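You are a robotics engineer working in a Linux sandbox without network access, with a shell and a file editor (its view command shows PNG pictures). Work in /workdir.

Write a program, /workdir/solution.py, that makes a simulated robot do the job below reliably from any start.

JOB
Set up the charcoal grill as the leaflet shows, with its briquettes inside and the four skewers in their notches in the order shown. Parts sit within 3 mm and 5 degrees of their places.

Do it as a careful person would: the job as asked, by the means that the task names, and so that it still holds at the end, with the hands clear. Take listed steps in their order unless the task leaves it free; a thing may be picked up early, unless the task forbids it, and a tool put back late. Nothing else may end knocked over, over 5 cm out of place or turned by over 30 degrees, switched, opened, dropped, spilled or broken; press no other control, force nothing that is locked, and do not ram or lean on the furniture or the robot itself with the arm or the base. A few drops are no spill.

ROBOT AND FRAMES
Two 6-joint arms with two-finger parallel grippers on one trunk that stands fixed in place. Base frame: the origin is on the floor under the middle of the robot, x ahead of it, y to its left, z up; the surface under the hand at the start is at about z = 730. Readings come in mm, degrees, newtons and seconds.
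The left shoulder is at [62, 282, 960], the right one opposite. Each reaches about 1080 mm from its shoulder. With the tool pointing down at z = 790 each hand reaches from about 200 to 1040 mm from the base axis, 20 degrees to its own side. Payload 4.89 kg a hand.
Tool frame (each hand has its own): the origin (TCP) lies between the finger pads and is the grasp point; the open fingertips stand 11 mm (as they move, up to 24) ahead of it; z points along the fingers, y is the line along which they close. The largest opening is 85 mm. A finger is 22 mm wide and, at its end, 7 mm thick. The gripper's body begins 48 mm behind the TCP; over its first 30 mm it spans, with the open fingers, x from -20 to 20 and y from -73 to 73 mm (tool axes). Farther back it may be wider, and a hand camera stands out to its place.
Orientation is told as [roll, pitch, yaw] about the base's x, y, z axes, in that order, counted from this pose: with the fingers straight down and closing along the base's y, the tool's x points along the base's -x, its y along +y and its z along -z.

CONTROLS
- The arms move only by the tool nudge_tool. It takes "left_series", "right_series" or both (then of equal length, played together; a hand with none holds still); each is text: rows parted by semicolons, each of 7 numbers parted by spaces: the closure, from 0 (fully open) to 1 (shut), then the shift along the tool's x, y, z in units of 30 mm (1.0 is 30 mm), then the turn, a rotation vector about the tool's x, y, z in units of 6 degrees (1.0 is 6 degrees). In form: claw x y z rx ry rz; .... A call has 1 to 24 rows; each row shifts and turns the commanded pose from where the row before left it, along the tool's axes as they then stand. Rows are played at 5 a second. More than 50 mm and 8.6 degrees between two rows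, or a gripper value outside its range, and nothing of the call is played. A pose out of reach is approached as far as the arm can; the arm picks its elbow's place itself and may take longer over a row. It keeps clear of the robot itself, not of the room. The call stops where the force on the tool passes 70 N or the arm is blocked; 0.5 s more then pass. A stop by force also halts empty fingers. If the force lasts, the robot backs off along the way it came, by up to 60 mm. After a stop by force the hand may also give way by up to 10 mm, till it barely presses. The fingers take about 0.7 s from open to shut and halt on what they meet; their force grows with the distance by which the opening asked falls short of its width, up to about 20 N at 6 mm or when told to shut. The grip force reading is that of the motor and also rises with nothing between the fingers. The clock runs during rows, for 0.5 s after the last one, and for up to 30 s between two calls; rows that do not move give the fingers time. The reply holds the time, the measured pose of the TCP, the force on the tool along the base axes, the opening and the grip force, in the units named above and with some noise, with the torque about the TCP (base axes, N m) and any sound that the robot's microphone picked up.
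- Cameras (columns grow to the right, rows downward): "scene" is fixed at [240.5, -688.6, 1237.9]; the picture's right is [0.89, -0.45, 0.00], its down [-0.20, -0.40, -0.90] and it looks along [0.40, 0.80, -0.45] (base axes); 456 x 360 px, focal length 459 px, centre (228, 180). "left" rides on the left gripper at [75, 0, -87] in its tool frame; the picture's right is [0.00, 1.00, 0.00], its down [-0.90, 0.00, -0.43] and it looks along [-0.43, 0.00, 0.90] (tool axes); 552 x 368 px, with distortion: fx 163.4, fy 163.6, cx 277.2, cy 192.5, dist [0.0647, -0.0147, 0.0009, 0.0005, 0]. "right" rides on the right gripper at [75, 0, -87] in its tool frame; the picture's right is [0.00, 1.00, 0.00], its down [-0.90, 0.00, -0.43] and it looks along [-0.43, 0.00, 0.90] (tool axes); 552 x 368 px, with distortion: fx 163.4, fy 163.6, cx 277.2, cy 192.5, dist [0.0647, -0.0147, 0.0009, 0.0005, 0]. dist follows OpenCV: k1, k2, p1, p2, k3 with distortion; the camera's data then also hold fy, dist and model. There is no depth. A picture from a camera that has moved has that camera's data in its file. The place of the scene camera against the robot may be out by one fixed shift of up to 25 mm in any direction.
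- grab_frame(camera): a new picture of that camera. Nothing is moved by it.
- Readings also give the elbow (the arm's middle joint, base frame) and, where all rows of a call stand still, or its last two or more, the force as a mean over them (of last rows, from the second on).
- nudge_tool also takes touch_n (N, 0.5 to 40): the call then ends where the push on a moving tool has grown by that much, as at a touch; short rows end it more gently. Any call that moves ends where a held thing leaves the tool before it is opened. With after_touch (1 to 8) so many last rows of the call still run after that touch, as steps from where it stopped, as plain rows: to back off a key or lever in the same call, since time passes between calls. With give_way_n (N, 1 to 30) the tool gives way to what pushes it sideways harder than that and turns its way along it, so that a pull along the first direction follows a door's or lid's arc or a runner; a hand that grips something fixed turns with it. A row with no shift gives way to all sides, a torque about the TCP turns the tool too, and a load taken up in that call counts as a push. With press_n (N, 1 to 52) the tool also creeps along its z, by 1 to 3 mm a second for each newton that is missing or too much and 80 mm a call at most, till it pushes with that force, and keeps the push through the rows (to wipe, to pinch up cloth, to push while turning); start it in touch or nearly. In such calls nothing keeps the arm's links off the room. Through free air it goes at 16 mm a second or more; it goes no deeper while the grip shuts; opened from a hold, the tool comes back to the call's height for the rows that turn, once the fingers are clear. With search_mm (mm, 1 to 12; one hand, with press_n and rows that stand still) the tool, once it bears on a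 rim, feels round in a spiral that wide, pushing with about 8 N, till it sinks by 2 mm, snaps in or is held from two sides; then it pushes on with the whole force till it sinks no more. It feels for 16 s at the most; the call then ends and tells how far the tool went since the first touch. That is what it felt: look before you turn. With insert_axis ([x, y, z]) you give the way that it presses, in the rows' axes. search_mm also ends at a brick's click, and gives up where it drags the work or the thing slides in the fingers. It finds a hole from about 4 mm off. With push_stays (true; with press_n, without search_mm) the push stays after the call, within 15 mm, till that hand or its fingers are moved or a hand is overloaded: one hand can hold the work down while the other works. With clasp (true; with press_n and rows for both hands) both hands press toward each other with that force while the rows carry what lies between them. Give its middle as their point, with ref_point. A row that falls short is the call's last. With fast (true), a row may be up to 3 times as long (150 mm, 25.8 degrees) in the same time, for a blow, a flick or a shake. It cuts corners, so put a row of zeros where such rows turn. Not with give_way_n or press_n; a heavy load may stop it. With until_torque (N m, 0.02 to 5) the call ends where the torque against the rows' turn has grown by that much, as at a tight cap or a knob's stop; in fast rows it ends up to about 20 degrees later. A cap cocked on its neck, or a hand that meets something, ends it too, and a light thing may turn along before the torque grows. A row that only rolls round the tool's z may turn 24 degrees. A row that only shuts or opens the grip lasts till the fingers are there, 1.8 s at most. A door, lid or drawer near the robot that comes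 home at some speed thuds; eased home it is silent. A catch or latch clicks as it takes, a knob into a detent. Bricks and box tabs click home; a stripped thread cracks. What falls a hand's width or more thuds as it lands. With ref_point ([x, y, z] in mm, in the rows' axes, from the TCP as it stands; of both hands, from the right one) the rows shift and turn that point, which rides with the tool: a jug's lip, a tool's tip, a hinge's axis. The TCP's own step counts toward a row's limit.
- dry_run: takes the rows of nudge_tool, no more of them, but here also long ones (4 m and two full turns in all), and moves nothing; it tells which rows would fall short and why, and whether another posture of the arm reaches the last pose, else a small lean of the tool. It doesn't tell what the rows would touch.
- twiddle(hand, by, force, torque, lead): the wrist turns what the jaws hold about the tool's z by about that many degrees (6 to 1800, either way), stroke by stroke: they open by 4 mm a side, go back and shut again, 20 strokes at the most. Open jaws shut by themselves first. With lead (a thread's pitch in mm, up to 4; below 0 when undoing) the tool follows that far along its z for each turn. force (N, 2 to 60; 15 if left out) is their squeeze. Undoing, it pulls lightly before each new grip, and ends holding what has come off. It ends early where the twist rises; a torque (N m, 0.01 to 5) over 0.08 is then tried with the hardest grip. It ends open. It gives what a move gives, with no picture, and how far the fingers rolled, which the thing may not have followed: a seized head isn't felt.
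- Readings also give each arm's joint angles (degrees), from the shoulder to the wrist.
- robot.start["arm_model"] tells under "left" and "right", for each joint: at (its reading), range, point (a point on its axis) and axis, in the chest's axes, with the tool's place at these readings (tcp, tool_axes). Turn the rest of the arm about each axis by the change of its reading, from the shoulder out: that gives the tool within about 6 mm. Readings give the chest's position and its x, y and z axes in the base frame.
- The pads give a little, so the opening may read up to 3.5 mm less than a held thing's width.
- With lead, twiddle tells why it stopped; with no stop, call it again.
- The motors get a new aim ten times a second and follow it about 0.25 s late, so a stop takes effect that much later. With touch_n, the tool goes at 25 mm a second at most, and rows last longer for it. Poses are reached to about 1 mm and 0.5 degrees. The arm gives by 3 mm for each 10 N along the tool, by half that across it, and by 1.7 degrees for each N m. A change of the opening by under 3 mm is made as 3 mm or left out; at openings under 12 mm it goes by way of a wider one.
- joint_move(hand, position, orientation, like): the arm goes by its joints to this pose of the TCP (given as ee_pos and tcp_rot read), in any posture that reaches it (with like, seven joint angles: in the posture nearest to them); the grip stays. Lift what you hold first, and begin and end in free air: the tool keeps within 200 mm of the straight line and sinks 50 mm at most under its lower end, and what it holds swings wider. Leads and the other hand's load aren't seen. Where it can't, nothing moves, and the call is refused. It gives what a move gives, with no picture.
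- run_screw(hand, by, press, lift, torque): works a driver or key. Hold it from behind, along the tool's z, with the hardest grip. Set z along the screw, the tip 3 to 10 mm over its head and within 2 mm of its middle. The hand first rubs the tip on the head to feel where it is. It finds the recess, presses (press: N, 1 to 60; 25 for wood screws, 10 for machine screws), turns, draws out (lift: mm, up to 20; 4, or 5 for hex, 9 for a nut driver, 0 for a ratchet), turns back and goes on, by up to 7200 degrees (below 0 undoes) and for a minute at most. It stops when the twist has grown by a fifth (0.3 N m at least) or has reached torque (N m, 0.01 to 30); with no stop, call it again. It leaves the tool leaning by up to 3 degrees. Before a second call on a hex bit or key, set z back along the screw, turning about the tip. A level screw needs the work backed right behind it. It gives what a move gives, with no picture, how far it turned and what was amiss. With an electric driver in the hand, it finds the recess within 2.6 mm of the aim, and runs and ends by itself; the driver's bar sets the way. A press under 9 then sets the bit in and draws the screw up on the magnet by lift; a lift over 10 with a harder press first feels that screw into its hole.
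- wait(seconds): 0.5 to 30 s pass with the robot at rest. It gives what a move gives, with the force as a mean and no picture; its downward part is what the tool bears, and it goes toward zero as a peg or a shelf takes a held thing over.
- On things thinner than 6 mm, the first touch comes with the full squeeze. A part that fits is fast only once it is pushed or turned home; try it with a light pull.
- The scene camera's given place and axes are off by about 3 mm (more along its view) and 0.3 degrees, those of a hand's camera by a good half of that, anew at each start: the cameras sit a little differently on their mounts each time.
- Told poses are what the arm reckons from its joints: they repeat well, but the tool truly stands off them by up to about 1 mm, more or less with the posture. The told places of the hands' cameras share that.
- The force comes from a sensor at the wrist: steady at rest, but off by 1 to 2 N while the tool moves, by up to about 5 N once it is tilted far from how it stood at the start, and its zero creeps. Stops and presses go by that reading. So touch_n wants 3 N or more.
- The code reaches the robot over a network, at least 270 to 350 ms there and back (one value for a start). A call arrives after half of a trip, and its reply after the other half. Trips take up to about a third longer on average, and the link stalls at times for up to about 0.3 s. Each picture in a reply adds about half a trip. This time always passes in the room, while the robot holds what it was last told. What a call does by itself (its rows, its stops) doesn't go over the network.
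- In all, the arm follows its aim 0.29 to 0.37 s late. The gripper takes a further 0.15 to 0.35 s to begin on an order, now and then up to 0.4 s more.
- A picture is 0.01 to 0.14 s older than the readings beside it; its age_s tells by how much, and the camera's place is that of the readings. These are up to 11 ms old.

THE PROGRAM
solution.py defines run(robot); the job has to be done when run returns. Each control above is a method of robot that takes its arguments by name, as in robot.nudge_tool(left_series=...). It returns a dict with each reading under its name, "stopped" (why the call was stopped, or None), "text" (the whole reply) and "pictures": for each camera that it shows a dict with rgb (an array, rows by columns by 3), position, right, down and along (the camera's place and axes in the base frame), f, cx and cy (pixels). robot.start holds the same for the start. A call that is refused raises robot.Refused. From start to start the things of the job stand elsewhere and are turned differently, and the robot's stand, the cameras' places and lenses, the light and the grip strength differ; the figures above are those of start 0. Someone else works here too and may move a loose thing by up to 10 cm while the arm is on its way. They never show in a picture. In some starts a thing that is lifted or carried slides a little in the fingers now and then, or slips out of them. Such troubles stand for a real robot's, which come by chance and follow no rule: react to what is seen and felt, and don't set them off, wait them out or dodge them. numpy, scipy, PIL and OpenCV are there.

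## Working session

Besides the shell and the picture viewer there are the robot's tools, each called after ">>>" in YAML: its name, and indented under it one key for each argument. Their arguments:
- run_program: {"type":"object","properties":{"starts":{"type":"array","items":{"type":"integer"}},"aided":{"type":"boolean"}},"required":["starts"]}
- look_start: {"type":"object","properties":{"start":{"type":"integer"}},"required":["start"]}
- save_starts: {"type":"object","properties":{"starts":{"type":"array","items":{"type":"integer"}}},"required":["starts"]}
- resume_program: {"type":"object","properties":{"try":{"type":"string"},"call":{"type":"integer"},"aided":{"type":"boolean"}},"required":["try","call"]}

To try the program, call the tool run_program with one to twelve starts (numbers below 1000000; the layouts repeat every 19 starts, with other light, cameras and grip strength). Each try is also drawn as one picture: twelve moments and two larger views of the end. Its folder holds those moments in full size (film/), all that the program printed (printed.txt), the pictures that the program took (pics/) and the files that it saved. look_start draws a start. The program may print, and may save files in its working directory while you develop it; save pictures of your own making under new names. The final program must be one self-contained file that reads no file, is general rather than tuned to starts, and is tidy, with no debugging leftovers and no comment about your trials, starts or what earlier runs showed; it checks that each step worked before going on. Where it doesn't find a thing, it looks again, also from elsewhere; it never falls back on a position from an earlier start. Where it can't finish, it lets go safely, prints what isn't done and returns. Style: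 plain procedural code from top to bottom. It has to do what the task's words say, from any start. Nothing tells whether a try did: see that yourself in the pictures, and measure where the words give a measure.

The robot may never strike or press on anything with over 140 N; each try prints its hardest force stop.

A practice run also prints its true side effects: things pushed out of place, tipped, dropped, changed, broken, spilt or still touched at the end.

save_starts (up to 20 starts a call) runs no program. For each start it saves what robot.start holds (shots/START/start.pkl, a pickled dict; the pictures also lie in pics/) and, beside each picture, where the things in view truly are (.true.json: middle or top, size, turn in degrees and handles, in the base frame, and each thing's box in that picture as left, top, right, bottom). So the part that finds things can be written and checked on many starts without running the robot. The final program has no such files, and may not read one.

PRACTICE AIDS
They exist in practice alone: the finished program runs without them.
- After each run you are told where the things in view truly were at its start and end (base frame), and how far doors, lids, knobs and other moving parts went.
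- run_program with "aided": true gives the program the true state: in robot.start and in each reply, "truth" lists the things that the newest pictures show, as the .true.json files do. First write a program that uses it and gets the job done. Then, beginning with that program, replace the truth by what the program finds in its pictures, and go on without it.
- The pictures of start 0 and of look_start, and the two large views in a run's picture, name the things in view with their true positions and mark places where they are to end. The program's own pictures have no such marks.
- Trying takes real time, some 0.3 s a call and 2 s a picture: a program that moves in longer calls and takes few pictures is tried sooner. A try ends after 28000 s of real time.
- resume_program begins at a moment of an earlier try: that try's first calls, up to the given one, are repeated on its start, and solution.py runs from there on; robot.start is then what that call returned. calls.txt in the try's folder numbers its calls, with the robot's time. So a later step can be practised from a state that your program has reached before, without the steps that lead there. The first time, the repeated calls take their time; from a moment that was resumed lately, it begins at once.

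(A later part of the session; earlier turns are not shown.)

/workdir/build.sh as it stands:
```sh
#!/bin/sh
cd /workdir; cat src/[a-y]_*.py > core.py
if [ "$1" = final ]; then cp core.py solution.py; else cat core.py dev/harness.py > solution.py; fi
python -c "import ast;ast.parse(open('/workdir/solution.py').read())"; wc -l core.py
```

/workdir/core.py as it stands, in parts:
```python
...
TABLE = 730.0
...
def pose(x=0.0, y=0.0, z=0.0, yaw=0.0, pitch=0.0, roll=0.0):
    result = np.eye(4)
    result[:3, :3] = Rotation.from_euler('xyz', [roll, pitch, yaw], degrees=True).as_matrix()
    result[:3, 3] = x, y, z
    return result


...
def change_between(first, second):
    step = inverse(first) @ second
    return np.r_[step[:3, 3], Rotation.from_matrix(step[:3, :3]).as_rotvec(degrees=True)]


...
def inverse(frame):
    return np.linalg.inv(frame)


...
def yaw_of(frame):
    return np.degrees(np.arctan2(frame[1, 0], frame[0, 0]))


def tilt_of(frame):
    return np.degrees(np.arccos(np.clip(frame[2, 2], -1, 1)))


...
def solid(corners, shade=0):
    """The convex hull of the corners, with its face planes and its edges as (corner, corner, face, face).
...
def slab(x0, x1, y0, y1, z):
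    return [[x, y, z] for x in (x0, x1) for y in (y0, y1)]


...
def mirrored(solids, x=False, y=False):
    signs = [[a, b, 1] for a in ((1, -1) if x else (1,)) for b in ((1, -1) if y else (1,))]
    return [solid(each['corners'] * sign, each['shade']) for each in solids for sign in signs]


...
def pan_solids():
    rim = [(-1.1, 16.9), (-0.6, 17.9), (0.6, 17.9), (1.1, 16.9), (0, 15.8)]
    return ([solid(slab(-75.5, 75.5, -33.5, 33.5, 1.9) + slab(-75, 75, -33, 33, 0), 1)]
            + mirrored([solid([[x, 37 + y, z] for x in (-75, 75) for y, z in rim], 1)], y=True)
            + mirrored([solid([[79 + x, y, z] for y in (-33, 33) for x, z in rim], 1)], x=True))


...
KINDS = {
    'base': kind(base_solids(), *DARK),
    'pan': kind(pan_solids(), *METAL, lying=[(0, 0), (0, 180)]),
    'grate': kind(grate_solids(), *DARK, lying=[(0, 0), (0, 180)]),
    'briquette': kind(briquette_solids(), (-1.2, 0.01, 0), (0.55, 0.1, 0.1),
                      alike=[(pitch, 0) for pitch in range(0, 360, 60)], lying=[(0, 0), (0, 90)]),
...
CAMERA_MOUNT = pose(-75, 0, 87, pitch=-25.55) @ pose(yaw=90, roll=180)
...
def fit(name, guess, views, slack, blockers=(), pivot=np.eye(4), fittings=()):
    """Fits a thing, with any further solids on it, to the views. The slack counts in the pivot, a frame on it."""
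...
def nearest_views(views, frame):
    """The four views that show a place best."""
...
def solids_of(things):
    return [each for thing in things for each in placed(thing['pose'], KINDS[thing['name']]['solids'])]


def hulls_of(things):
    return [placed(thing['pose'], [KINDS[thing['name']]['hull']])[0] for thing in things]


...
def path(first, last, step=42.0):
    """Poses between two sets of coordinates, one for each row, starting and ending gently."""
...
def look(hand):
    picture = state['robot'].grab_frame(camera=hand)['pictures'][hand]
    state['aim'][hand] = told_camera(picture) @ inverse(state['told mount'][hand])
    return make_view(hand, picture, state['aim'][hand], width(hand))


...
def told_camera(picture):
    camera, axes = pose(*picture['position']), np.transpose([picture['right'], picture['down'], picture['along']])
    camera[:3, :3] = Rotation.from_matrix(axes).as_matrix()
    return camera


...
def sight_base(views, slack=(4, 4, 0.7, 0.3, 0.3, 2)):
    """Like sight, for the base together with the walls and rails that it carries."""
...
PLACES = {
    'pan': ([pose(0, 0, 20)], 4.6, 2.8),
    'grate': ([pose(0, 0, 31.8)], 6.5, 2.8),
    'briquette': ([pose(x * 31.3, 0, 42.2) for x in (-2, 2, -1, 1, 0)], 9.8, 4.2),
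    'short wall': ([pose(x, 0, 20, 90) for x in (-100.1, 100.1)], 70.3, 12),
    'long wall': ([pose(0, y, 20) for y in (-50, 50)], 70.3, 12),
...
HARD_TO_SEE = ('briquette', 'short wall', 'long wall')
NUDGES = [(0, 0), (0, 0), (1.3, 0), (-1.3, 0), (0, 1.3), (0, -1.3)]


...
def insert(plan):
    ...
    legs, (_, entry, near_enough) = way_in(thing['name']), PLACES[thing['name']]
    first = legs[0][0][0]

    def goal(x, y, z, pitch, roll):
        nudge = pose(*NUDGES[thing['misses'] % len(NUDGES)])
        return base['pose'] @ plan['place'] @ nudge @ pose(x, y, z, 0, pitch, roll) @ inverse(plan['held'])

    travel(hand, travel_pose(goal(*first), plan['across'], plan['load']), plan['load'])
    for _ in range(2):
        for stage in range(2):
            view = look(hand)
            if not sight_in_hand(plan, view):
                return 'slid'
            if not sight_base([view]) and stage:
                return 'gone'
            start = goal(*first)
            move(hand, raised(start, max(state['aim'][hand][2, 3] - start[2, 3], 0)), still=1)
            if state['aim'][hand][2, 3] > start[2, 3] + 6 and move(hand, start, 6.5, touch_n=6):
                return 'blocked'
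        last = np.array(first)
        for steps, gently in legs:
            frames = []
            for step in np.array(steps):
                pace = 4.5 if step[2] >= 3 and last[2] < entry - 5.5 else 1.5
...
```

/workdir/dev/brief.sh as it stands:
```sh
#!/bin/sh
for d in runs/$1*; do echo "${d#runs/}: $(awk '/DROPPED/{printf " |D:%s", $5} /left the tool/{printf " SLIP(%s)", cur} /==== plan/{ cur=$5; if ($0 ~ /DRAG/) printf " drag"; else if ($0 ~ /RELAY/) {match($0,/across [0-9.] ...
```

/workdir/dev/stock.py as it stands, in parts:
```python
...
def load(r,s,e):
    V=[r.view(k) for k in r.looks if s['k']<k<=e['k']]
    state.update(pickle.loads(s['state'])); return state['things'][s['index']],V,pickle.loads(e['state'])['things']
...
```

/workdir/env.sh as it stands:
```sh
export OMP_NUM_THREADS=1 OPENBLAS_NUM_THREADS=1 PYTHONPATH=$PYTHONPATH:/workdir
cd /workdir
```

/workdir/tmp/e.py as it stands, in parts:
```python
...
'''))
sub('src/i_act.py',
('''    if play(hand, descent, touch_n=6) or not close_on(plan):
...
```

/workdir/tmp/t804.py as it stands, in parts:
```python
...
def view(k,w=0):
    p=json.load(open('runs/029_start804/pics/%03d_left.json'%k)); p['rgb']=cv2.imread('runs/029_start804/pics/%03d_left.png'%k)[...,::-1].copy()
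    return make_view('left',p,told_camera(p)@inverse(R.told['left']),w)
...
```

```bash
cd /workdir && . ./env.sh && sh dev/brief.sh 035; grep -n "fit base\|HELD briq\|TOUCH" runs/035_start910/log.txt | sed -n 1,45p | cut -c1-150; sed -n '255,292p' runs/034_start910/calls.txt | tr '\n' ';'; python - <<'E'
import glob,json,sys,numpy as np
from core import *
for f in sorted(glob.glob('runs/034_start910/pics/*.json'),key=lambda f:int(f.split('/')[-1].split('_')[0])):
    k=int(f.split('/')[-1].split('_')[0])
    if 84<k<115 or 250<k<322 or 650<k<700:
        h=told_camera(json.load(open(f)))@inverse(CAMERA_MOUNT); print(f.split('/')[-1],h[:3,3].round(1),round(yaw_of(h),1),round(tilt_of(h),1))
E
```

```text
035_start904:  r27 H(short) slid(short)
035_start906:  gone gone gone gone gone pf(pan)
035_start907:  r27
035_start910:  H(long) slid(long)
53:[43 110s]     fit base d [1.4 1.9 -0.2 0.1 -0.2 -0. ] 0.55 ERR [1.3 1.6 0.4] 0.4 tilt 0/0.2
61:[46 118s]     fit base d [-0.4 -0.2 -0.1 0. -0.2 0. ] 0.70 ERR [0.8 1.5 0.5] 0.5 tilt 0/0.2
62:[51 127s]    call left {'touch_n': 5} [670.0, 107.4, 771.6] F [0.0, -0.2, -1.4] w 76.2 TOUCH 4 
66:[55 135s]     fit base d [0.3 -0.5 -0.5 -0.1 -0.1 -0.1] 0.73 ERR [1.2 1.1 0.1] 0.3 tilt 0/0.1
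88:[67 160s]     fit base d [-1.2 -1.9 -0.2 -0.2 -0. 0.1] 0.68 ERR [0.1 -0.7 0.3] 0.4 tilt 0/0.2
96:[70 168s]     fit base d [-0.2 0.3 0.2 -0.2 0. 0. ] 0.71 ERR [-0.1 -0.3 0.8] 0.4 tilt 0/0.2
97:[72 170s]    call left {'touch_n': 5} [663.1, 106.8, 799.9] F [0.2, 0.5, -3.8] w 33.9 TOUCH 13 
101:[76 180s]     fit base d [0. -0.1 -0.3 -0.1 -0. 0. ] 0.70 ERR [-0.1 -0.6 0.3] 0.4 tilt 0/0.1
115:[87 203s]   HELD briquette True d [0.5 0. -0.4 0. 0. -0. ] w 56.0 F 31.7 nominal ERR [-2.6 0.2 1.2] 0.2 tilt 0/0.4
122:[89 206s]   HELD briquette True d [0.5 -0. -0.5 -0.1 0. -0.1] w 56.0 F 31.8 nominal ERR [-2.6 -0.1 0.8] 0.2 tilt 1/0.5
123:[89 206s]     fit base d [-1.7 1.3 -0.4 -0. 0. -0.2] 0.60 ERR [-1.7 0.6 0.2] 0.3 tilt 0/0.0
130:[92 213s]   HELD briquette True d [0.4 -0. -0.5 -0. 0. -0.1] w 56.0 F 31.4 nominal ERR [-2.9 -0.2 0.9] 0.2 tilt 1/0.3
131:[92 213s]     fit base d [-0.4 -0.1 0.2 0. 0.2 0.1] 0.73 ERR [-2. 0.4 0.8] 0.4 tilt 0/0.2
132:[94 215s]    call left {'touch_n': 5} [668.5, 168.3, 799.9] F [-0.2, 0.3, 0.2] w 56.0 TOUCH 15 
136:[98 225s]     fit base d [0.2 0.2 -0.3 -0. 0.1 -0.1] 0.66 ERR [-1.8 0.7 0.3] 0.3 tilt 0/0.1
150:[108 245s]   HELD briquette True d [0.2 -0. -0.2 -0. 0. 0. ] w 56.0 F 31.5 nominal ERR [1.2 0.2 1.1] 0.3 tilt 1/0.3
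157:[110 248s]   HELD briquette True d [0.1 -0. -0.1 -0. 0. 0. ] w 56.0 F 30.9 nominal ERR [1.3 0.2 0.1] -0.4 tilt 1/0.2
158:[110 248s]     fit base d [0.2 -0.2 -0.4 -0.1 -0. 0.1] 0.75 ERR [-1.7 0.5 0.2] 0.3 tilt 0/0.1
165:[113 255s]   HELD briquette True d [0.2 -0. -0.3 -0. 0. 0. ] w 56.0 F 31.4 nominal ERR [1.3 0.2 0.7] 0.1 tilt 1/0.3
166:[113 255s]     fit base d [-0.3 -0.1 -0.1 -0. 0.2 0.1] 0.80 ERR [-1.8 0.4 0.5] 0.4 tilt 0/0.2
167:[115 257s]    call left {'touch_n': 5} [669.1, 138.2, 799.9] F [-0.1, -0.3, 0.5] w 56.0 TOUCH 15 
171:[119 266s]     fit base d [0.1 0.3 -0.1 0. 0. -0.1] 0.72 ERR [-1.9 0.6 0.5] 0.3 tilt 0/0.0
185:[129 287s]   HELD briquette True d [0.1 0. 0.2 0. -0. -0. ] w 56.0 F 31.7 nominal ERR [0.8 0.2 0. ] 0.4 tilt 1/0.1
192:[132 298s]   HELD briquette True d [0.3 -0. 0.3 -0. 0.1 -0. ] w 56.0 F 31.8 nominal ERR [1.5 0.8 0.4] 0.4 tilt 1/0.2
193:[132 298s]     fit base d [0.3 -0.5 -1.3 -0. -0.1 -0. ] 0.69 ERR [-1.8 0.1 -0.7] 0.3 tilt 0/0.1
200:[135 304s]   HELD briquette True d [0.3 0. 0.3 0. 0.1 -0. ] w 56.0 F 31.4 nominal ERR [1.8 -0.5 0.6] 0.4 tilt 2/0.3
201:[135 304s]     fit base d [0.3 0.3 -1.3 -0. 0.1 -0. ] 0.99 ERR [-1.3 0.5 -0.7] 0.3 tilt 0/0.1
202:[137 306s]    call left {'touch_n': 5} [671.7, 44.8, 799.3] F [0.0, 0.3, 0.5] w 56.0 TOUCH 13 
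206:[141 316s]     fit base d [-0.4 -0. -1.4 0. 0. 0. ] 0.77 ERR [-1.8 0.4 -0.8] 0.3 tilt 0/0.1
220:[152 340s]   HELD briquette True d [-0.5 0. -0.5 0. -0. -0.1] w 56.0 F 31.7 nominal ERR [1.2 0.3 0.6] 0.2 tilt 0/0.2
227:[154 344s]   HELD briquette True d [-0.1 -0. 0.1 -0. -0. 0. ] w 56.0 F 32.0 nominal ERR [1.8 1.2 1.3] 0.4 tilt 0/0.3
228:[154 344s]     fit base d [3.5 0.6 -0.6 -0.1 -0.2 -0. ] 0.80 ERR [1.5 1.2 0. ] 0.3 tilt 0/0.2
235:[157 351s]   HELD briquette True d [-0.7 -0. -0.2 -0. -0. 0. ] w 56.0 F 31.7 nominal ERR [0.9 0.3 1.3] 0.4 tilt 0/0.3
236:[157 351s]     fit base d [-0.2 0. 0.2 0. -0.2 0. ] 0.81 ERR [1.2 1. 0.8] 0.4 tilt 0/0.2
237:[159 353s]    call left {'touch_n': 5} [669.7, 108.3, 800.0] F [-0.3, 0.0, 0.2] w 56.0 TOUCH 14 
241:[163 362s]     fit base d [-0.1 0.2 -0.6 -0.1 -0.2 -0.1] 0.75 ERR [1.1 1.3 0. ] 0.3 tilt 0/0.2
255:[173 383s]   HELD briquette True d [-0.4 -0. -0.6 -0. 0. 0. ] w 56.0 F 31.9 nominal ERR [1. 0. 1.6] 0.2 tilt 0/0.3
262:[175 388s]   HELD briquette True d [-0.6 -0. -0.4 -0. -0. 0. ] w 56.0 F 31.5 nominal ERR [2.2 0.5 1. ] -0.2 tilt 0/0.1
263:[175 388s]     fit base d [-3.5 -1.1 -1.1 -0.1 0.2 0.1] 0.79 ERR [-2. 0.2 -0.5] 0.4 tilt 0/0.2
270:[178 394s]   HELD briquette True d [-0.6 -0. -0.2 -0. -0. 0. ] w 56.0 F 31.4 nominal ERR [2.4 0.2 1.8] 0.3 tilt 0/0.1
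271:[178 394s]     fit base d [0.4 0.4 -1.2 -0. 0. -0. ] 0.87 ERR [-1.7 0.5 -0.6] 0.3 tilt 0/0.0
272:[180 396s]    call left {'touch_n': 5} [671.1, 74.7, 800.3] F [-0.9, 0.7, -0.2] w 56.0 TOUCH 14 
276:[184 406s]     fit base d [-0.4 -0.2 -0.8 -0.1 0.2 -0. ] 0.77 ERR [-2. 0.4 -0.2] 0.3 tilt 0/0.2
298:[196 431s]     fit base d [2.2 -0.7 -0.5 0.1 -0.2 0. ] 0.75 ERR [-0.1 -0.4 0.1] 0.4 tilt 0/0.2
306:[199 435s]     fit base d [0.1 -0.2 -0.5 0. -0.2 -0.1] 0.74 ERR [0. -0.6 0.1] 0.3 tilt 0/0.2
255 616.4 s nudge_tool;256 616.8 s grab_frame;257 619.3 s nudge_tool;258 619.7 s grab_frame;259 621.3 s nudge_tool;260 624.4 s nudge_tool;261 626.7 s nudge_tool;262 628.7 s nudge_tool;263 631.0 s nudge_tool;264 631.4 s grab_frame;265 636.8 s nudge_tool;266 637.2 s grab_frame;267 638.9 s nudge_tool;268 643.4 s nudge_tool;269 643.8 s grab_frame;270 645.4 s nudge_tool;271 648.9 s nudge_tool;272 650.9 s nudge_tool;273 651.2 s grab_frame;274 652.8 s nudge_tool;275 653.2 s grab_frame;276 654.8 s nudge_tool;277 658.5 s nudge_tool;278 660.5 s nudge_tool;279 666.0 s nudge_tool;280 671.8 s nudge_tool;281 674.6 s nudge_tool;282 676.7 s nudge_tool;283 678.7 s nudge_tool;284 681.0 s nudge_tool;285 683.5 s nudge_tool;286 689.3 s nudge_tool;287 691.9 s nudge_tool;288 692.3 s grab_frame;289 697.7 s nudge_tool;290 698.0 s grab_frame;291 703.4 s nudge_tool;292 703.8 s grab_frame;085_left.json [661.1 107.  896.2] 1.5 23.7
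088_left.json [661.8 105.9 809.7] 1.5 23.7
096_left.json [661.8 106.6 881.3] 1.5 23.7
100_left.json [701.1 264.1 874. ] -108.4 0.3
102_left.json [700.  264.2 791.4] -107.9 0.1
109_left.json [699.6 262.8 884.1] -107.9 0.6
111_left.json [669.3 169.9 884.7] -88.5 0.3
252_left.json [936.  124.9 876. ] 0.2 8.6
254_left.json [936.1 126.2 796.4] -0.3 8.0
261_left.json [935.4 125.8 885.5] 0.2 8.4
263_left.json [670.9  42.8 885.4] -88.5 8.8
266_left.json [670.4  46.1 813.8] -88.5 7.8
270_left.json [670.6  46.3 816.9] -89.0 7.8
273_left.json [671.   43.7 817.1] -88.5 8.1
287_left.json [687.3 113.2 913.5] -150.9 15.2
289_left.json [659.8 124.1 912.9] -61.2 14.7
291_left.json [651.2  95.9 913.4] 29.0 15.2
293_left.json [679.2  86.4 913.4] 118.6 15.0
297_left.json [936.9 128.1 874.4] 0.5 8.4
299_left.json [934.8 126.4 795.9] -0.5 8.3
305_left.json [937.9 126.3 885.5] -1.1 8.0
307_left.json [670.1  47.1 884.7] -88.4 8.1
310_left.json [671.   46.2 813.8] -89.0 7.7
315_left.json [670.8  48.5 816.8] -88.4 8.1
317_left.json [671.9  45.7 816.6] -88.9 8.0
651_left.json [670.   43.2 886.6] -88.5 8.0
654_left.json [670.4  45.1 814. ] -88.5 8.0
658_left.json [670.7  44.8 817. ] -89.0 7.7
660_left.json [670.4  43.7 817.7] -88.5 8.2
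666_left.json [670.5  43.2 875.5] -88.6 7.9
669_left.json [690.1  51.2 913.8] -156.3 15.2
671_left.json [663.9  61.3 913.2] -65.9 14.7
673_left.json [653.   34.4 913.5] 24.2 15.0
675_left.json [679.6  22.9 913.3] 113.9 15.1
678_left.json [884.6 348.2 871.9] 6.4 0.2
680_left.json [886.5 349.4 791. ] 6.4 0.2
686_left.json [886.8 350.  885.2] 6.4 0.2
688_left.json [668.6  75.2 884.4] -88.8 0.7
691_left.json [670.5  74.6 812.2] -88.8 0.4
697_left.json [669.5  75.  875.6] -88.8 0.2
699_left.json [781.6  50.6 882.2] -89.3 1.1
```

```bash
cd /workdir && . ./env.sh && grep -n "==== plan pan\|fit base\|HELD pan\|insert ->\|pick_up ->\|TAKE STOCK\|STOCK ->" runs/035_start906/log.txt | sed -n 1,52p | cut -c1-150; echo; grep -h "fit base" runs/03[1-5]*/log.txt | awk '{for(i=1;i<=NF;i++) if($i=="ERR") print $(i-1)}' | sort -n | awk '{a[NR]=$1} END{print NR, a[int(NR*0.002)+1], a[int(NR*0.01)], a[int(NR*0.05)], a[int(NR*0.5)]}'; grep -c "insert -> gone" runs/0[2-3]*/log.txt | grep -v ":0"
```

```text
33:[30 55s] ==== plan pan [540.9 297.8 728.9 -0.1 -0. 2.8] left across 76 tilts 8 8 to [0. 0. 180.] 4.4
38:[39 102s]  pick_up -> True
45:[40 102s]   HELD pan True d [-0.8 -0.4 -0.5 -0.1 -0.1 0.1] w 76.0 F 21.3 nominal ERR [0.9 -0.1 -1.3] 0.1 tilt 0/0.3
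52:[42 108s]   HELD pan True d [0.3 -0.1 -0.4 0. -0.4 -0.3] w 76.0 F 20.7 nominal ERR [0.5 0. -1.3] 0.5 tilt 3/3.7
53:[42 108s]     fit base d [-0.5 0.4 -1.3 0. -0.2 0. ] 0.66 ERR [-0.3 0.7 -0.7] 0.3 tilt 0/0.3
60:[45 116s]   HELD pan True d [0.1 0. -0. 0. -0.2 -0.1] w 76.0 F 20.9 nominal ERR [1.2 -0.8 -0.4] 0.5 tilt 3/3.4
61:[45 116s]     fit base d [-0.3 -0.9 -0. -0.1 0.1 0.3] 0.38 ERR [-0.3 -0.1 0.6] 0.6 tilt 0/0.2
62:[45 116s]  insert -> gone
66:[52 139s] !! TAKE STOCK base [612.3 121.9 728.7 0. -0.2 89.3]
79:[62 168s]     fit base d [0.2 -0.3 -1.1 0.1 -0. -0. ] 0.64 ERR [0. 0.4 -0.5] 0.3 tilt 0/0.1
90:[62 168s] !! STOCK -> base [612.5 122.1 728.9 0.1 -0. 89.3] ERR [0. 0.4 -0.5] 0.3 tilt 0/0.1
91:[62 168s] ==== plan pan [540.4 299. 730.1 -0. -0. 2.5] left across 76 tilts 8 8 to [0. 0. 180.] 4.4
96:[72 197s]  pick_up -> True
103:[73 197s]   HELD pan True d [-0.8 -0.3 -0.4 -0.1 -0.1 0.1] w 76.0 F 20.7 nominal ERR [1.9 -0.3 -1.4] 0.1 tilt 0/0.1
110:[75 203s]   HELD pan True d [0.1 -0.1 -0.3 -0. -0.4 -0.3] w 76.0 F 20.4 nominal ERR [1.1 -0.3 -1.1] -0.1 tilt 3/2.9
111:[75 203s]     fit base d [-0.8 0.3 -0.6 -0.1 -0. -0. ] 0.62 ERR [-0.7 0.8 -0. ] 0.3 tilt 0/0.1
118:[78 211s]   HELD pan True d [-0.1 -0.1 -0. -0. -0.2 -0.2] w 76.0 F 21.0 nominal ERR [1.5 -0.5 -1.2] 0.4 tilt 3/3.3
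119:[78 211s]     fit base d [-0.2 -0.8 0. -0.4 0.2 0.1] 0.43 ERR [-0.8 0.3 0.6] 0.4 tilt 0/0.4
120:[78 211s]  insert -> gone
124:[85 234s] !! TAKE STOCK base [612.2 121.3 729.4 -0.1 -0. 89.3]
137:[95 263s]     fit base d [0.8 -0.2 -1.3 0. -0.1 0. ] 0.64 ERR [-0.1 0.6 -0.7] 0.3 tilt 0/0.1
148:[95 263s] !! STOCK -> base [612.4 122. 728.7 0. -0.1 89.3] ERR [-0.1 0.6 -0.7] 0.3 tilt 0/0.1
149:[95 263s] ==== plan pan [539.8 297.7 730. -0. 0. 2.9] left across 76 tilts 8 8 to [0. 0. 180.] 4.4
154:[105 292s]  pick_up -> True
161:[106 292s]   HELD pan True d [-0.3 -0.3 -0.7 -0.1 0.1 0. ] w 76.0 F 20.8 nominal ERR [0.6 -0.3 -0.2] 0.3 tilt 0/0.4
168:[108 298s]   HELD pan True d [0.7 -0.1 -0.6 0. 0.1 -0.1] w 76.0 F 20.5 nominal ERR [0.4 -0.3 -0.2] 0.4 tilt 3/3.0
169:[108 298s]     fit base d [-0.2 0.3 -1.4 -0.1 -0.1 0. ] 0.70 ERR [-0.3 1. -0.8] 0.3 tilt 0/0.1
176:[111 306s]   HELD pan True d [0.6 0. -0.3 0. 0. -0.2] w 76.0 F 21.1 nominal ERR [0.6 -0.6 -0.1] 0.4 tilt 4/3.7
177:[111 306s]     fit base d [-0.2 -0.8 -0.7 -0.2 -0.1 -0. ] 0.42 ERR [-0.5 0.3 -0.1] 0.3 tilt 0/0.3
178:[111 306s]  insert -> gone
182:[118 329s] !! TAKE STOCK base [612.1 121.8 728.6 -0.1 -0.1 89.3]
195:[128 357s]     fit base d [0.2 -0.4 -1.1 0. -0.1 -0. ] 0.64 ERR [-0. 0.5 -0.5] 0.3 tilt 0/0.1
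208:[128 357s] !! STOCK -> base [612.5 122. 728.9 0. -0.1 89.3] ERR [-0. 0.5 -0.5] 0.3 tilt 0/0.1
209:[128 357s] ==== plan pan [540.2 297.3 730. -0. -0. 2.4] left across 76 tilts 8 8 to [0. -0. 180.] 4.4
214:[138 386s]  pick_up -> True
221:[139 386s]   HELD pan True d [-0.5 -0.3 -0.6 -0.1 0.1 0.1] w 76.0 F 21.5 nominal ERR [0.9 -0.4 -0.5] -0.3 tilt 0/0.3
228:[141 392s]   HELD pan True d [0.7 -0. -0.6 0. -0.2 -0. ] w 76.0 F 20.4 nominal ERR [0.7 -0.7 -0.3] 0.3 tilt 3/3.2
229:[141 392s]     fit base d [-0.3 0.4 -1.1 0. -0.1 -0. ] 0.69 ERR [-0.3 0.9 -0.5] 0.3 tilt 0/0.1
236:[144 400s]   HELD pan True d [0.4 0.1 0. 0.1 0.1 -0. ] w 76.0 F 20.5 nominal ERR [1. -0.9 -0.9] 0.3 tilt 3/3.6
237:[144 400s]     fit base d [-0.6 -1.5 0.5 -0.2 0.3 0.2] 0.41 ERR [-0.7 -0.4 1.1] 0.5 tilt 0/0.3
238:[144 400s]  insert -> gone
242:[151 424s] !! TAKE STOCK base [612. 121.7 728.9 0. -0.1 89.3]
255:[161 452s]     fit base d [0.3 -0.3 -1.2 0. -0.1 0. ] 0.64 ERR [-0.1 0.6 -0.6] 0.3 tilt 0/0.1
267:[161 452s] !! STOCK -> base [612.4 122. 728.8 0. -0.1 89.3] ERR [-0.1 0.6 -0.6] 0.3 tilt 0/0.1
268:[161 452s] ==== plan pan [540.3 296.2 730. -0. -0. 2.6] left across 76 tilts 8 8 to [0. 0. 180.] 4.4
273:[171 480s]  pick_up -> True
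280:[172 480s]   HELD pan True d [-0.8 -0.3 -0.4 -0.1 -0.3 0.2] w 76.0 F 20.7 nominal ERR [0.9 -0.6 -1.1] 0.2 tilt 0/0.3
287:[174 486s]   HELD pan True d [0. -0.2 -0.2 -0. -0.3 -0.2] w 76.0 F 21.4 nominal ERR [0.8 -0.3 -0.9] 0.3 tilt 3/3.1
288:[174 486s]     fit base d [-0.3 -0.1 -1. -0.1 -0.1 -0. ] 0.70 ERR [-0.4 0.6 -0.4] 0.3 tilt 0/0.1
295:[177 494s]   HELD pan True d [-0.1 0. 0.2 -0. -0.1 -0.3] w 76.0 F 20.7 nominal ERR [0.9 -0.7 -1.4] 0.3 tilt 3/3.3
296:[177 494s]     fit base d [-0.4 -0.5 0.1 -0.4 0.3 -0.1] 0.43 ERR [-0.5 0.4 0.7] 0.3 tilt 0/0.5
297:[177 494s]  insert -> gone

1663 0.42 0.53 0.63 0.76
runs/035_start906/log.txt:5
```

```bash
cd /workdir && . ./env.sh && grep -n "_HELD\|_STATES" dev/harness.py | cut -c1-260; cat dev/rl.py | cut -c1-220
```

```text
39:_HELD, _STATES, _DROP = [], [], {}
43:    _HELD.append(dict(k=len(_LOG), name=t['name'], taken=plan['taken'], pinch=plan['pinch'], held=plan['held']))
45:    _STATES.append(dict(k, tag=tag, k=len(_LOG), state=_pk.dumps({a: b for a, b in state.items() if a not in ('robot', 'reply', '_truth')})))
54:    _wrap('judge', None, lambda r, n, g, V, *a, **k: state['table'] and len(_STATES) and _say('  judge%d' % len(V), n, 'd', change_between(g, r[0]), '%.2f %.2f' % r[1:3], _true(n, r[0]), _p(r[0]) if len(V) > 1 else ''))
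99:    _pk.dump(dict(start=_pack(robot.start), log=_LOG, held=_HELD, states=_STATES), open('log.pkl', 'wb')); open('log.txt', 'w').write('\n'.join(_TXT) + '\n')
"""Run-log access: views by call number (1-based as in log.txt), with truth."""
from dev.lab import *
import pickle
def unpack(r):
    r=dict(r); r['pictures']={k:dict(p,rgb=cv2.imdecode(p['rgb'],1)) for k,p in r['pictures'].items()}; return r
class Run:
    def __init__(s,name):
        s.dir=glob.glob('/workdir/runs/%s'%name)[0]; d=pickle.load(open(s.dir+'/log.pkl','rb')); s.log=d['log']; s.start=unpack(d['start']); s.d=d
        state.update(reply=s.start,mount={h:CAMERA_MOUNT for h in SIDE},white={})
        s.told={h:inverse(read_pose(h))@told_camera(s.start['pictures'][h]) for h in SIDE}
        s.looks=[k+1 for k,e in enumerate(s.log) if e[0]=='grab_frame']
        s.mount=dict(state['mount']); s.white={}
        for h in SIDE:
            k=[k for k in s.looks if s.log[k-1][1]['camera']==h][0]
            state['reply']=s.start; V=[make_view(h,s.start['pictures'][h],read_pose(h),85),s.view(k)]
            s.mount[h],_=calibrate_camera(V); s.white[h]=np.mean([v['table'][1:] for v in V],0)
        state.update(mount=s.mount,white=s.white)
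    def reply(s,k):
        while k>0 and s.log[k-1][0]=='grab_frame': k-=1
        return s.log[k-1][2] if k else s.start
    def view(s,k):
        state.update(mount=s.mount,white=s.white)
        m,kw,r=s.log[k-1]; h=kw['camera']; p=unpack(r)['pictures'][h]
        v=make_view(h,p,told_camera(p)@inverse(s.told[h]),s.reply(k)[h+'_grip_width']); v['truth']=r.get('truth'); v['k']=k; v['rgb']=p['rgb']; v['w']=s.reply(k)[h+'_grip_width']; return v
def bright(v,g=0.6,s=1):
    im=(255*(v['rgb'][...,::-1]/255.)**g).astype(np.uint8)
    return cv2.resize(im,None,fx=s,fy=s,interpolation=cv2.INTER_CUBIC) if s!=1 else im
def tr(v,name,near=None):
    T=[tpose(t)[1] for t in v['truth'] if NAMES.get(t['name'])==name]
    return min(T,key=lambda p:np.linalg.norm(p[:3,3]-(v['where'] if near is None else near)[:3,3]))
```

```bash
cd /workdir && . ./env.sh && cat > tmp/hullb.py <<'E'
"""Base fit past the held pan or grate: solids against hulls as blockers, with the base where it is and 40 mm off."""
from dev.rl import *
for d in sys.argv[1:]:
    r=Run(os.path.basename(d)); out=[]; seen=0
    for h in r.d['held']:
        if h['name'] not in('pan','grate') or seen>5: continue
        v=r.view(h['k'])
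        try: b=tr(v,'base')
        except ValueError: continue
        f=v['where']@h['held']
        if np.linalg.norm(f[:2,3]-b[:2,3])>15 or f[2,3]>800: continue
        seen+=1; b[2,3]=TABLE; T=[dict(name=h['name'],pose=f)]+[dict(name='pan',pose=b@PLACES['pan'][0][0])]*(h['name']=='grate')
        res=[]
        for B in (solids_of(T),hulls_of(T)):
            g,e=fit('base',b@pose(1.5,-1),[v],(4,4,.7,.3,.3,2),B); off=max(fit('base',b@pose(*s),[v],(4,4,.7,.3,.3,2),B)[1] for s in((40,0),(0,40),(-25,25)))
            res.append('%.2f (%.1f,%.1f) off %.2f'%(e,*change_between(b,g)[:2],off))
        out.append('%s: %s -> %s'%(h['name'][0],*res))
    print(d[5:],' | '.join(out[:3]),flush=True)
E
python -m tmp.hullb runs/035_* runs/032_*
```

```text
035_start904 p: 0.54 (-1.7,0.4) off 0.33 -> 0.61 (-1.7,0.3) off 0.32 | g: 0.56 (-1.8,0.4) off 0.32 -> 0.58 (-1.8,0.5) off 0.30
035_start906 p: 0.41 (0.4,0.0) off 0.23 -> 0.43 (0.2,-1.8) off 0.17 | p: 0.47 (0.6,-0.6) off 0.21 -> 0.49 (0.8,-0.5) off 0.19 | p: 0.40 (0.5,-0.0) off 0.24 -> 0.53 (0.5,-1.2) off 0.18
035_start907 p: 0.71 (0.2,-1.1) off 0.38 -> 0.77 (0.1,-1.1) off 0.41 | g: 0.79 (-0.0,-0.8) off 0.46 -> 0.80 (-0.0,-0.8) off 0.40
035_start910 p: 0.69 (-1.0,-1.6) off 0.28 -> 0.75 (-1.1,-1.5) off 0.37 | g: 0.73 (0.1,0.5) off 0.40 -> 0.74 (0.1,0.5) off 0.40
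032_start824 p: 0.69 (-1.4,-0.3) off 0.35 -> 0.76 (-1.4,-0.3) off 0.37 | g: 0.71 (-1.5,0.2) off 0.40 -> 0.79 (-1.7,-0.1) off 0.40
032_start825 p: 0.63 (-0.3,-0.5) off 0.37 -> 0.63 (-0.3,-0.1) off 0.53 | g: 0.72 (-0.8,-0.5) off 0.39 -> 0.71 (-0.8,-0.2) off 0.35
032_start826 p: 0.63 (-0.7,-1.0) off 0.38 -> 0.62 (-0.7,-0.4) off 0.42 | g: 0.73 (-0.9,-0.8) off 0.38 -> 0.74 (-0.9,-0.8) off 0.37
032_start827 p: 0.55 (0.5,0.2) off 0.25 -> 0.66 (0.5,0.2) off 0.27 | g: 0.67 (-0.3,0.4) off 0.38 -> 0.68 (-0.3,0.4) off 0.27
032_start828 p: 0.65 (-1.2,-0.6) off 0.27 -> 0.68 (-1.2,-0.3) off 0.29 | g: 0.59 (-1.3,0.5) off 0.37 -> 0.68 (-1.3,-0.3) off 0.37
032_start829 p: 0.61 (-2.1,1.1) off 0.34 -> 0.73 (-2.1,0.5) off 0.44 | g: 0.71 (-1.3,-0.3) off 0.24 -> 0.70 (-1.3,-0.1) off 0.25
032_start830 p: 0.72 (1.1,-0.0) off 0.32 -> 0.78 (1.2,-0.0) off 0.32 | g: 0.76 (0.5,-0.1) off 0.41 -> 0.79 (0.5,-0.1) off 0.41
032_start831 p: 0.73 (0.2,-0.9) off 0.40 -> 0.76 (0.1,-1.0) off 0.40 | g: 0.76 (0.0,-0.9) off 0.47 -> 0.75 (0.0,-1.0) off 0.42
032_start832 p: 0.64 (-1.5,-1.3) off 0.40 -> 0.72 (-1.5,-1.2) off 0.49 | g: 0.77 (-1.8,-1.3) off 0.38 -> 0.80 (-1.9,-1.2) off 0.41
032_start833 p: 0.54 (1.6,1.8) off 0.26 -> 0.68 (1.5,1.4) off 0.24 | g: 0.68 (0.1,0.1) off 0.37 -> 0.71 (0.0,0.0) off 0.37
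032_start834 p: 0.65 (-0.9,-1.9) off 0.29 -> 0.71 (-0.9,-1.8) off 0.29 | g: 0.65 (-0.3,-0.6) off 0.35 -> 0.66 (-0.3,-0.6) off 0.37
032_start835 p: 0.71 (0.8,-1.7) off 0.48 -> 0.73 (0.8,-1.8) off 0.49 | g: 0.81 (1.0,-1.7) off 0.45 -> 0.83 (1.0,-1.7) off 0.45
```

```bash
cd /workdir && . ./env.sh && python - <<'E'
from dev.sub import sub
sub('src/i_act.py',
("""NUDGES = [(0, 0), (0, 0), (1.3, 0), (-1.3, 0), (0, 1.3), (0, -1.3)]
""","""NUDGES = [(0, 0), (0, 0)] + [(x * size, y * size) for size in (1.3, 2.6) for x, y in ((1, 0), (-1, 0), (0, 1), (0, -1))]
"""),
("""    for _ in range(2):
        for stage in range(2):
            view = look(hand)
""","""    for _ in range(2):
        seen = False
        for stage in range(2):
            view = look(hand)
"""),
("""            if not sight_base([view]) and stage:
                return 'gone'
""","""            seen = sight_base([view]) or seen
            if stage and not seen:
                return 'gone'
"""))
E
./build.sh; awk 'length>120' core.py; python dev/events.py 034_start903 034_start904 034_start905 034_start908 034_start911 >/dev/null
```

```text
1679 core.py
```

View /workdir/tmp/m.png

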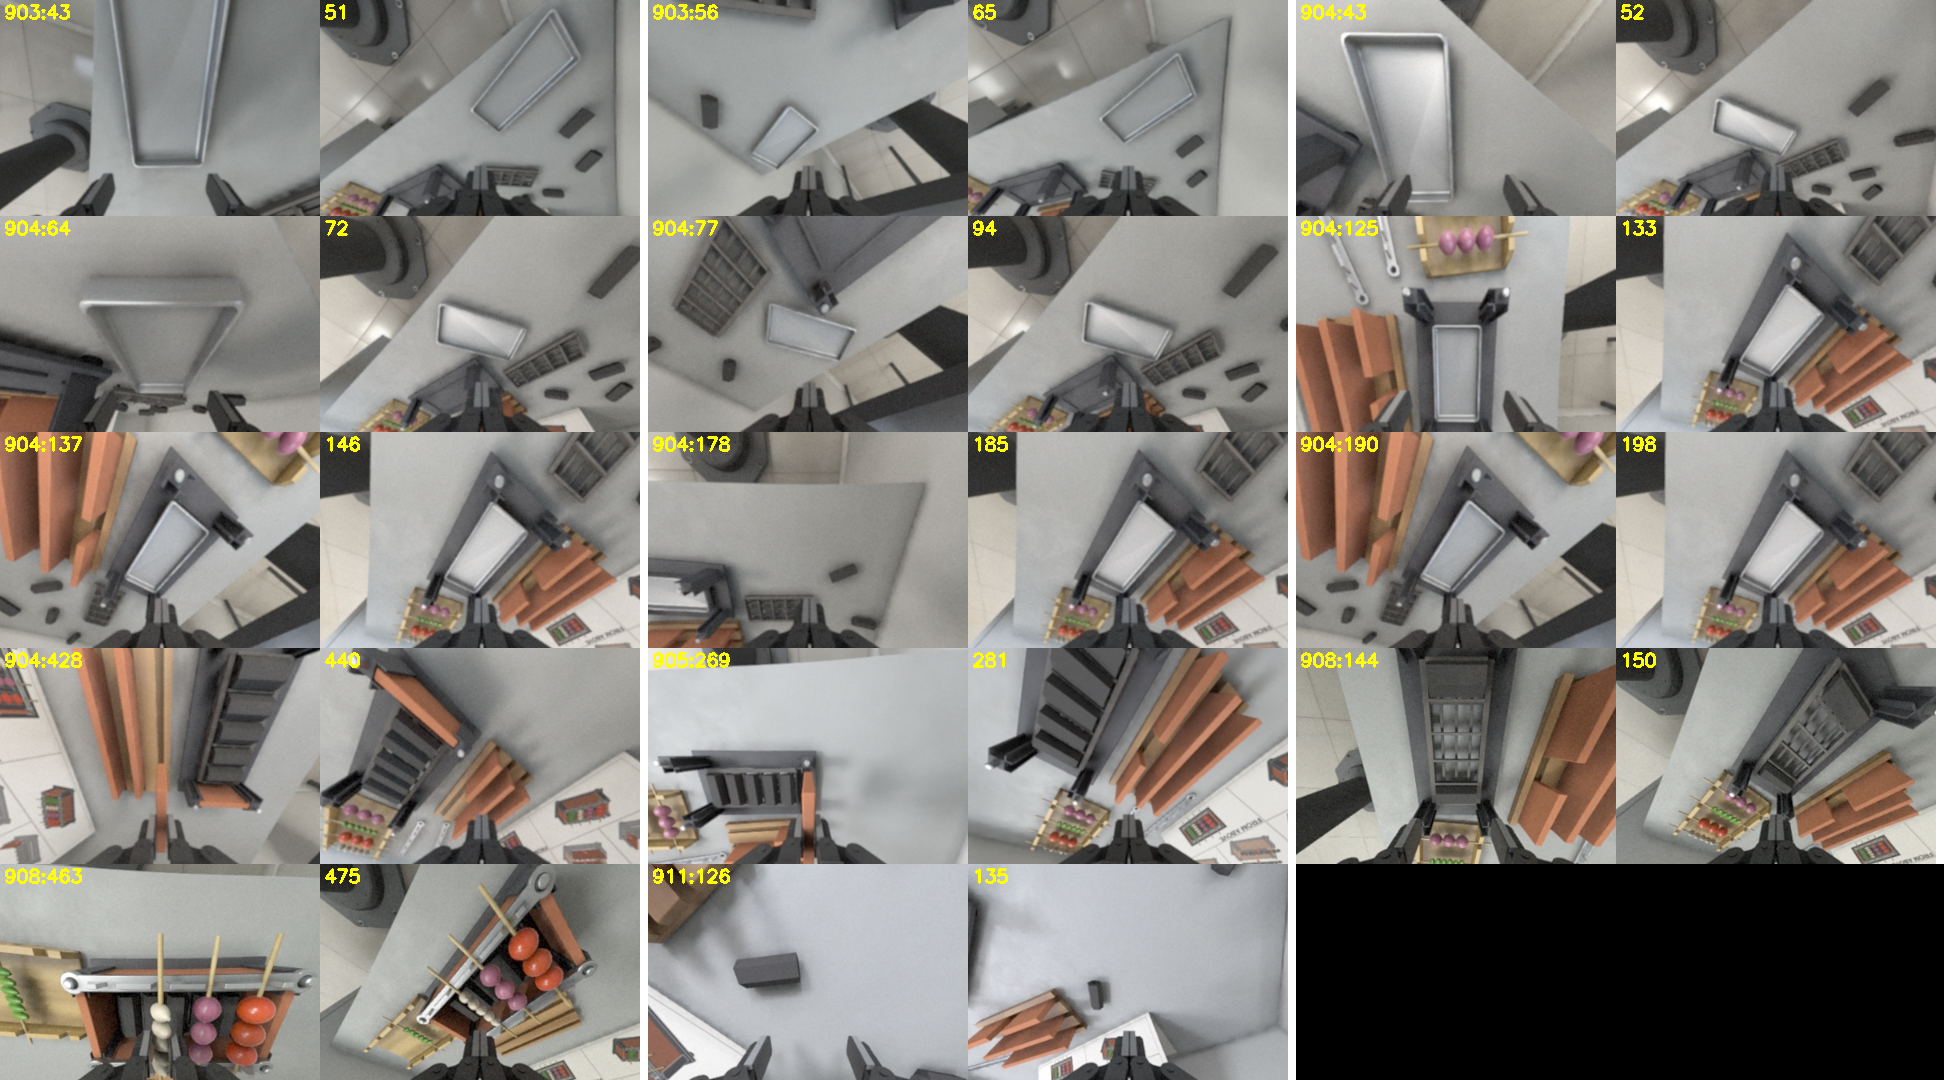

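```bash
cd /workdir && . ./env.sh && cat > tmp/panmodel.py <<'E'
from dev.rl import *
import dev.lab as L
P=pan_solids(); floor,rim=P[0],P[1:]
def mute(s): return dict(s,edges=s['edges'][:0])
walls=mirrored([solid(slab(-75,75,33,33.6,1)+slab(-78,78,36.4,37,16))],y=True)+mirrored([solid(slab(75,75.6,-33,33,1)+slab(78.4,79,-36,36,16))],x=True)
foot=solid(slab(-75.5,75.5,-33.5,33.5,0.6)+slab(-75,75,-33,33,0),1)
M={'now':P,'plain':[dict(floor,shade=0)]+rim,'rim':[mute(floor)]+rim,'walls':P+[mute(w) for w in walls],
   'outside':[foot,mute(solid(slab(-76,76,-34,34,1.5)+slab(-78.4,78.4,-36.4,36.4,15)))]+rim}
R={m:[] for m in M}
for d in sys.argv[1:]:
    r=Run(os.path.basename(d)); S=r.d['states']
    V=[r.view(k) for k in r.looks[2:16]]; t=next(tr(v,'pan') for v in V if any(NAMES.get(x['name'])=='pan' for x in v['truth'])); t[2,3]=TABLE
    far=nearest_views(V[:12],t); line=''
    for m,s in M.items():
        KINDS['pan']=dict(KINDS['pan'],solids=s); g=t@pose(2,-2,0,1); sl=(6,6,1,.3,.3,4)
        f,e=fit('pan',g,far,sl); flip=fit('pan',g@pose(z=17.9,roll=180),far,sl)[1]; off=max(fit('pan',g@pose(*x),far,sl)[1] for x in((25,0),(0,20)))
        f1,e1=fit('pan',g,V[12:13],sl); f2,e2=fit('pan',g,V[13:14],sl); off2=max(fit('pan',g@pose(*x),V[13:14],sl)[1] for x in((25,0),(0,20)))
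        R[m].append([e,flip,off,e1,e2,off2,*change_between(t,f2)[:3]])
for m,a in R.items():
    a=np.array(a); ok=np.abs(a[:,6:8]).max(1)<4
    print('%-8s'%m,'far min/med',a[:,0].min().round(2),np.median(a[:,0]).round(2),'margin flip',(a[:,0]-a[:,1]).min().round(2),np.median(a[:,0]-a[:,1]).round(2),'off max/med',a[:,2].max().round(2),np.median(a[:,2]).round(2),'| near',ok.sum(),a[ok,3:5].min(0),np.median(a[ok,3:5],0),'off',a[ok,5].max().round(2),np.median(a[ok,5]).round(2),'err',a[ok,6:].mean(0),a[ok,6:].std(0))
E
timeout 570 python -m tmp.panmodel runs/035_* runs/033_* runs/032_* 2>&1 | tail
```

```text
now      far min/med 0.43 0.65 margin flip -0.03 0.17 off max/med 0.56 0.42 | near 27 [0.54 0.56] [0.72 0.7 ] off 0.48 0.41 err [-0.08  0.19 -0.81] [1.04 0.78 0.31]
plain    far min/med 0.49 0.68 margin flip 0.0 0.13 off max/med 0.59 0.44 | near 27 [0.54 0.59] [0.72 0.71] off 0.54 0.42 err [-0.09  0.19 -0.8 ] [1.05 0.79 0.33]
rim      far min/med 0.49 0.73 margin flip 0.04 0.28 off max/med 0.61 0.42 | near 27 [0.56 0.65] [0.75 0.78] off 0.54 0.45 err [-0.2   0.2  -0.88] [1.06 0.77 0.28]
walls    far min/med 0.48 0.71 margin flip -0.0 0.21 off max/med 0.57 0.43 | near 27 [0.56 0.65] [0.76 0.77] off 0.52 0.44 err [-0.19  0.2  -0.88] [1.05 0.77 0.3 ]
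outside  far min/med 0.47 0.72 margin flip -0.04 0.23 off max/med 0.56 0.43 | near 27 [0.56 0.65] [0.74 0.78] off 0.54 0.45 err [-0.2   0.2  -0.88] [1.06 0.77 0.28]
```

```bash
cd /workdir && . ./env.sh && cp -r src src_v18 && ./build.sh
```

```text
1679 core.py
```

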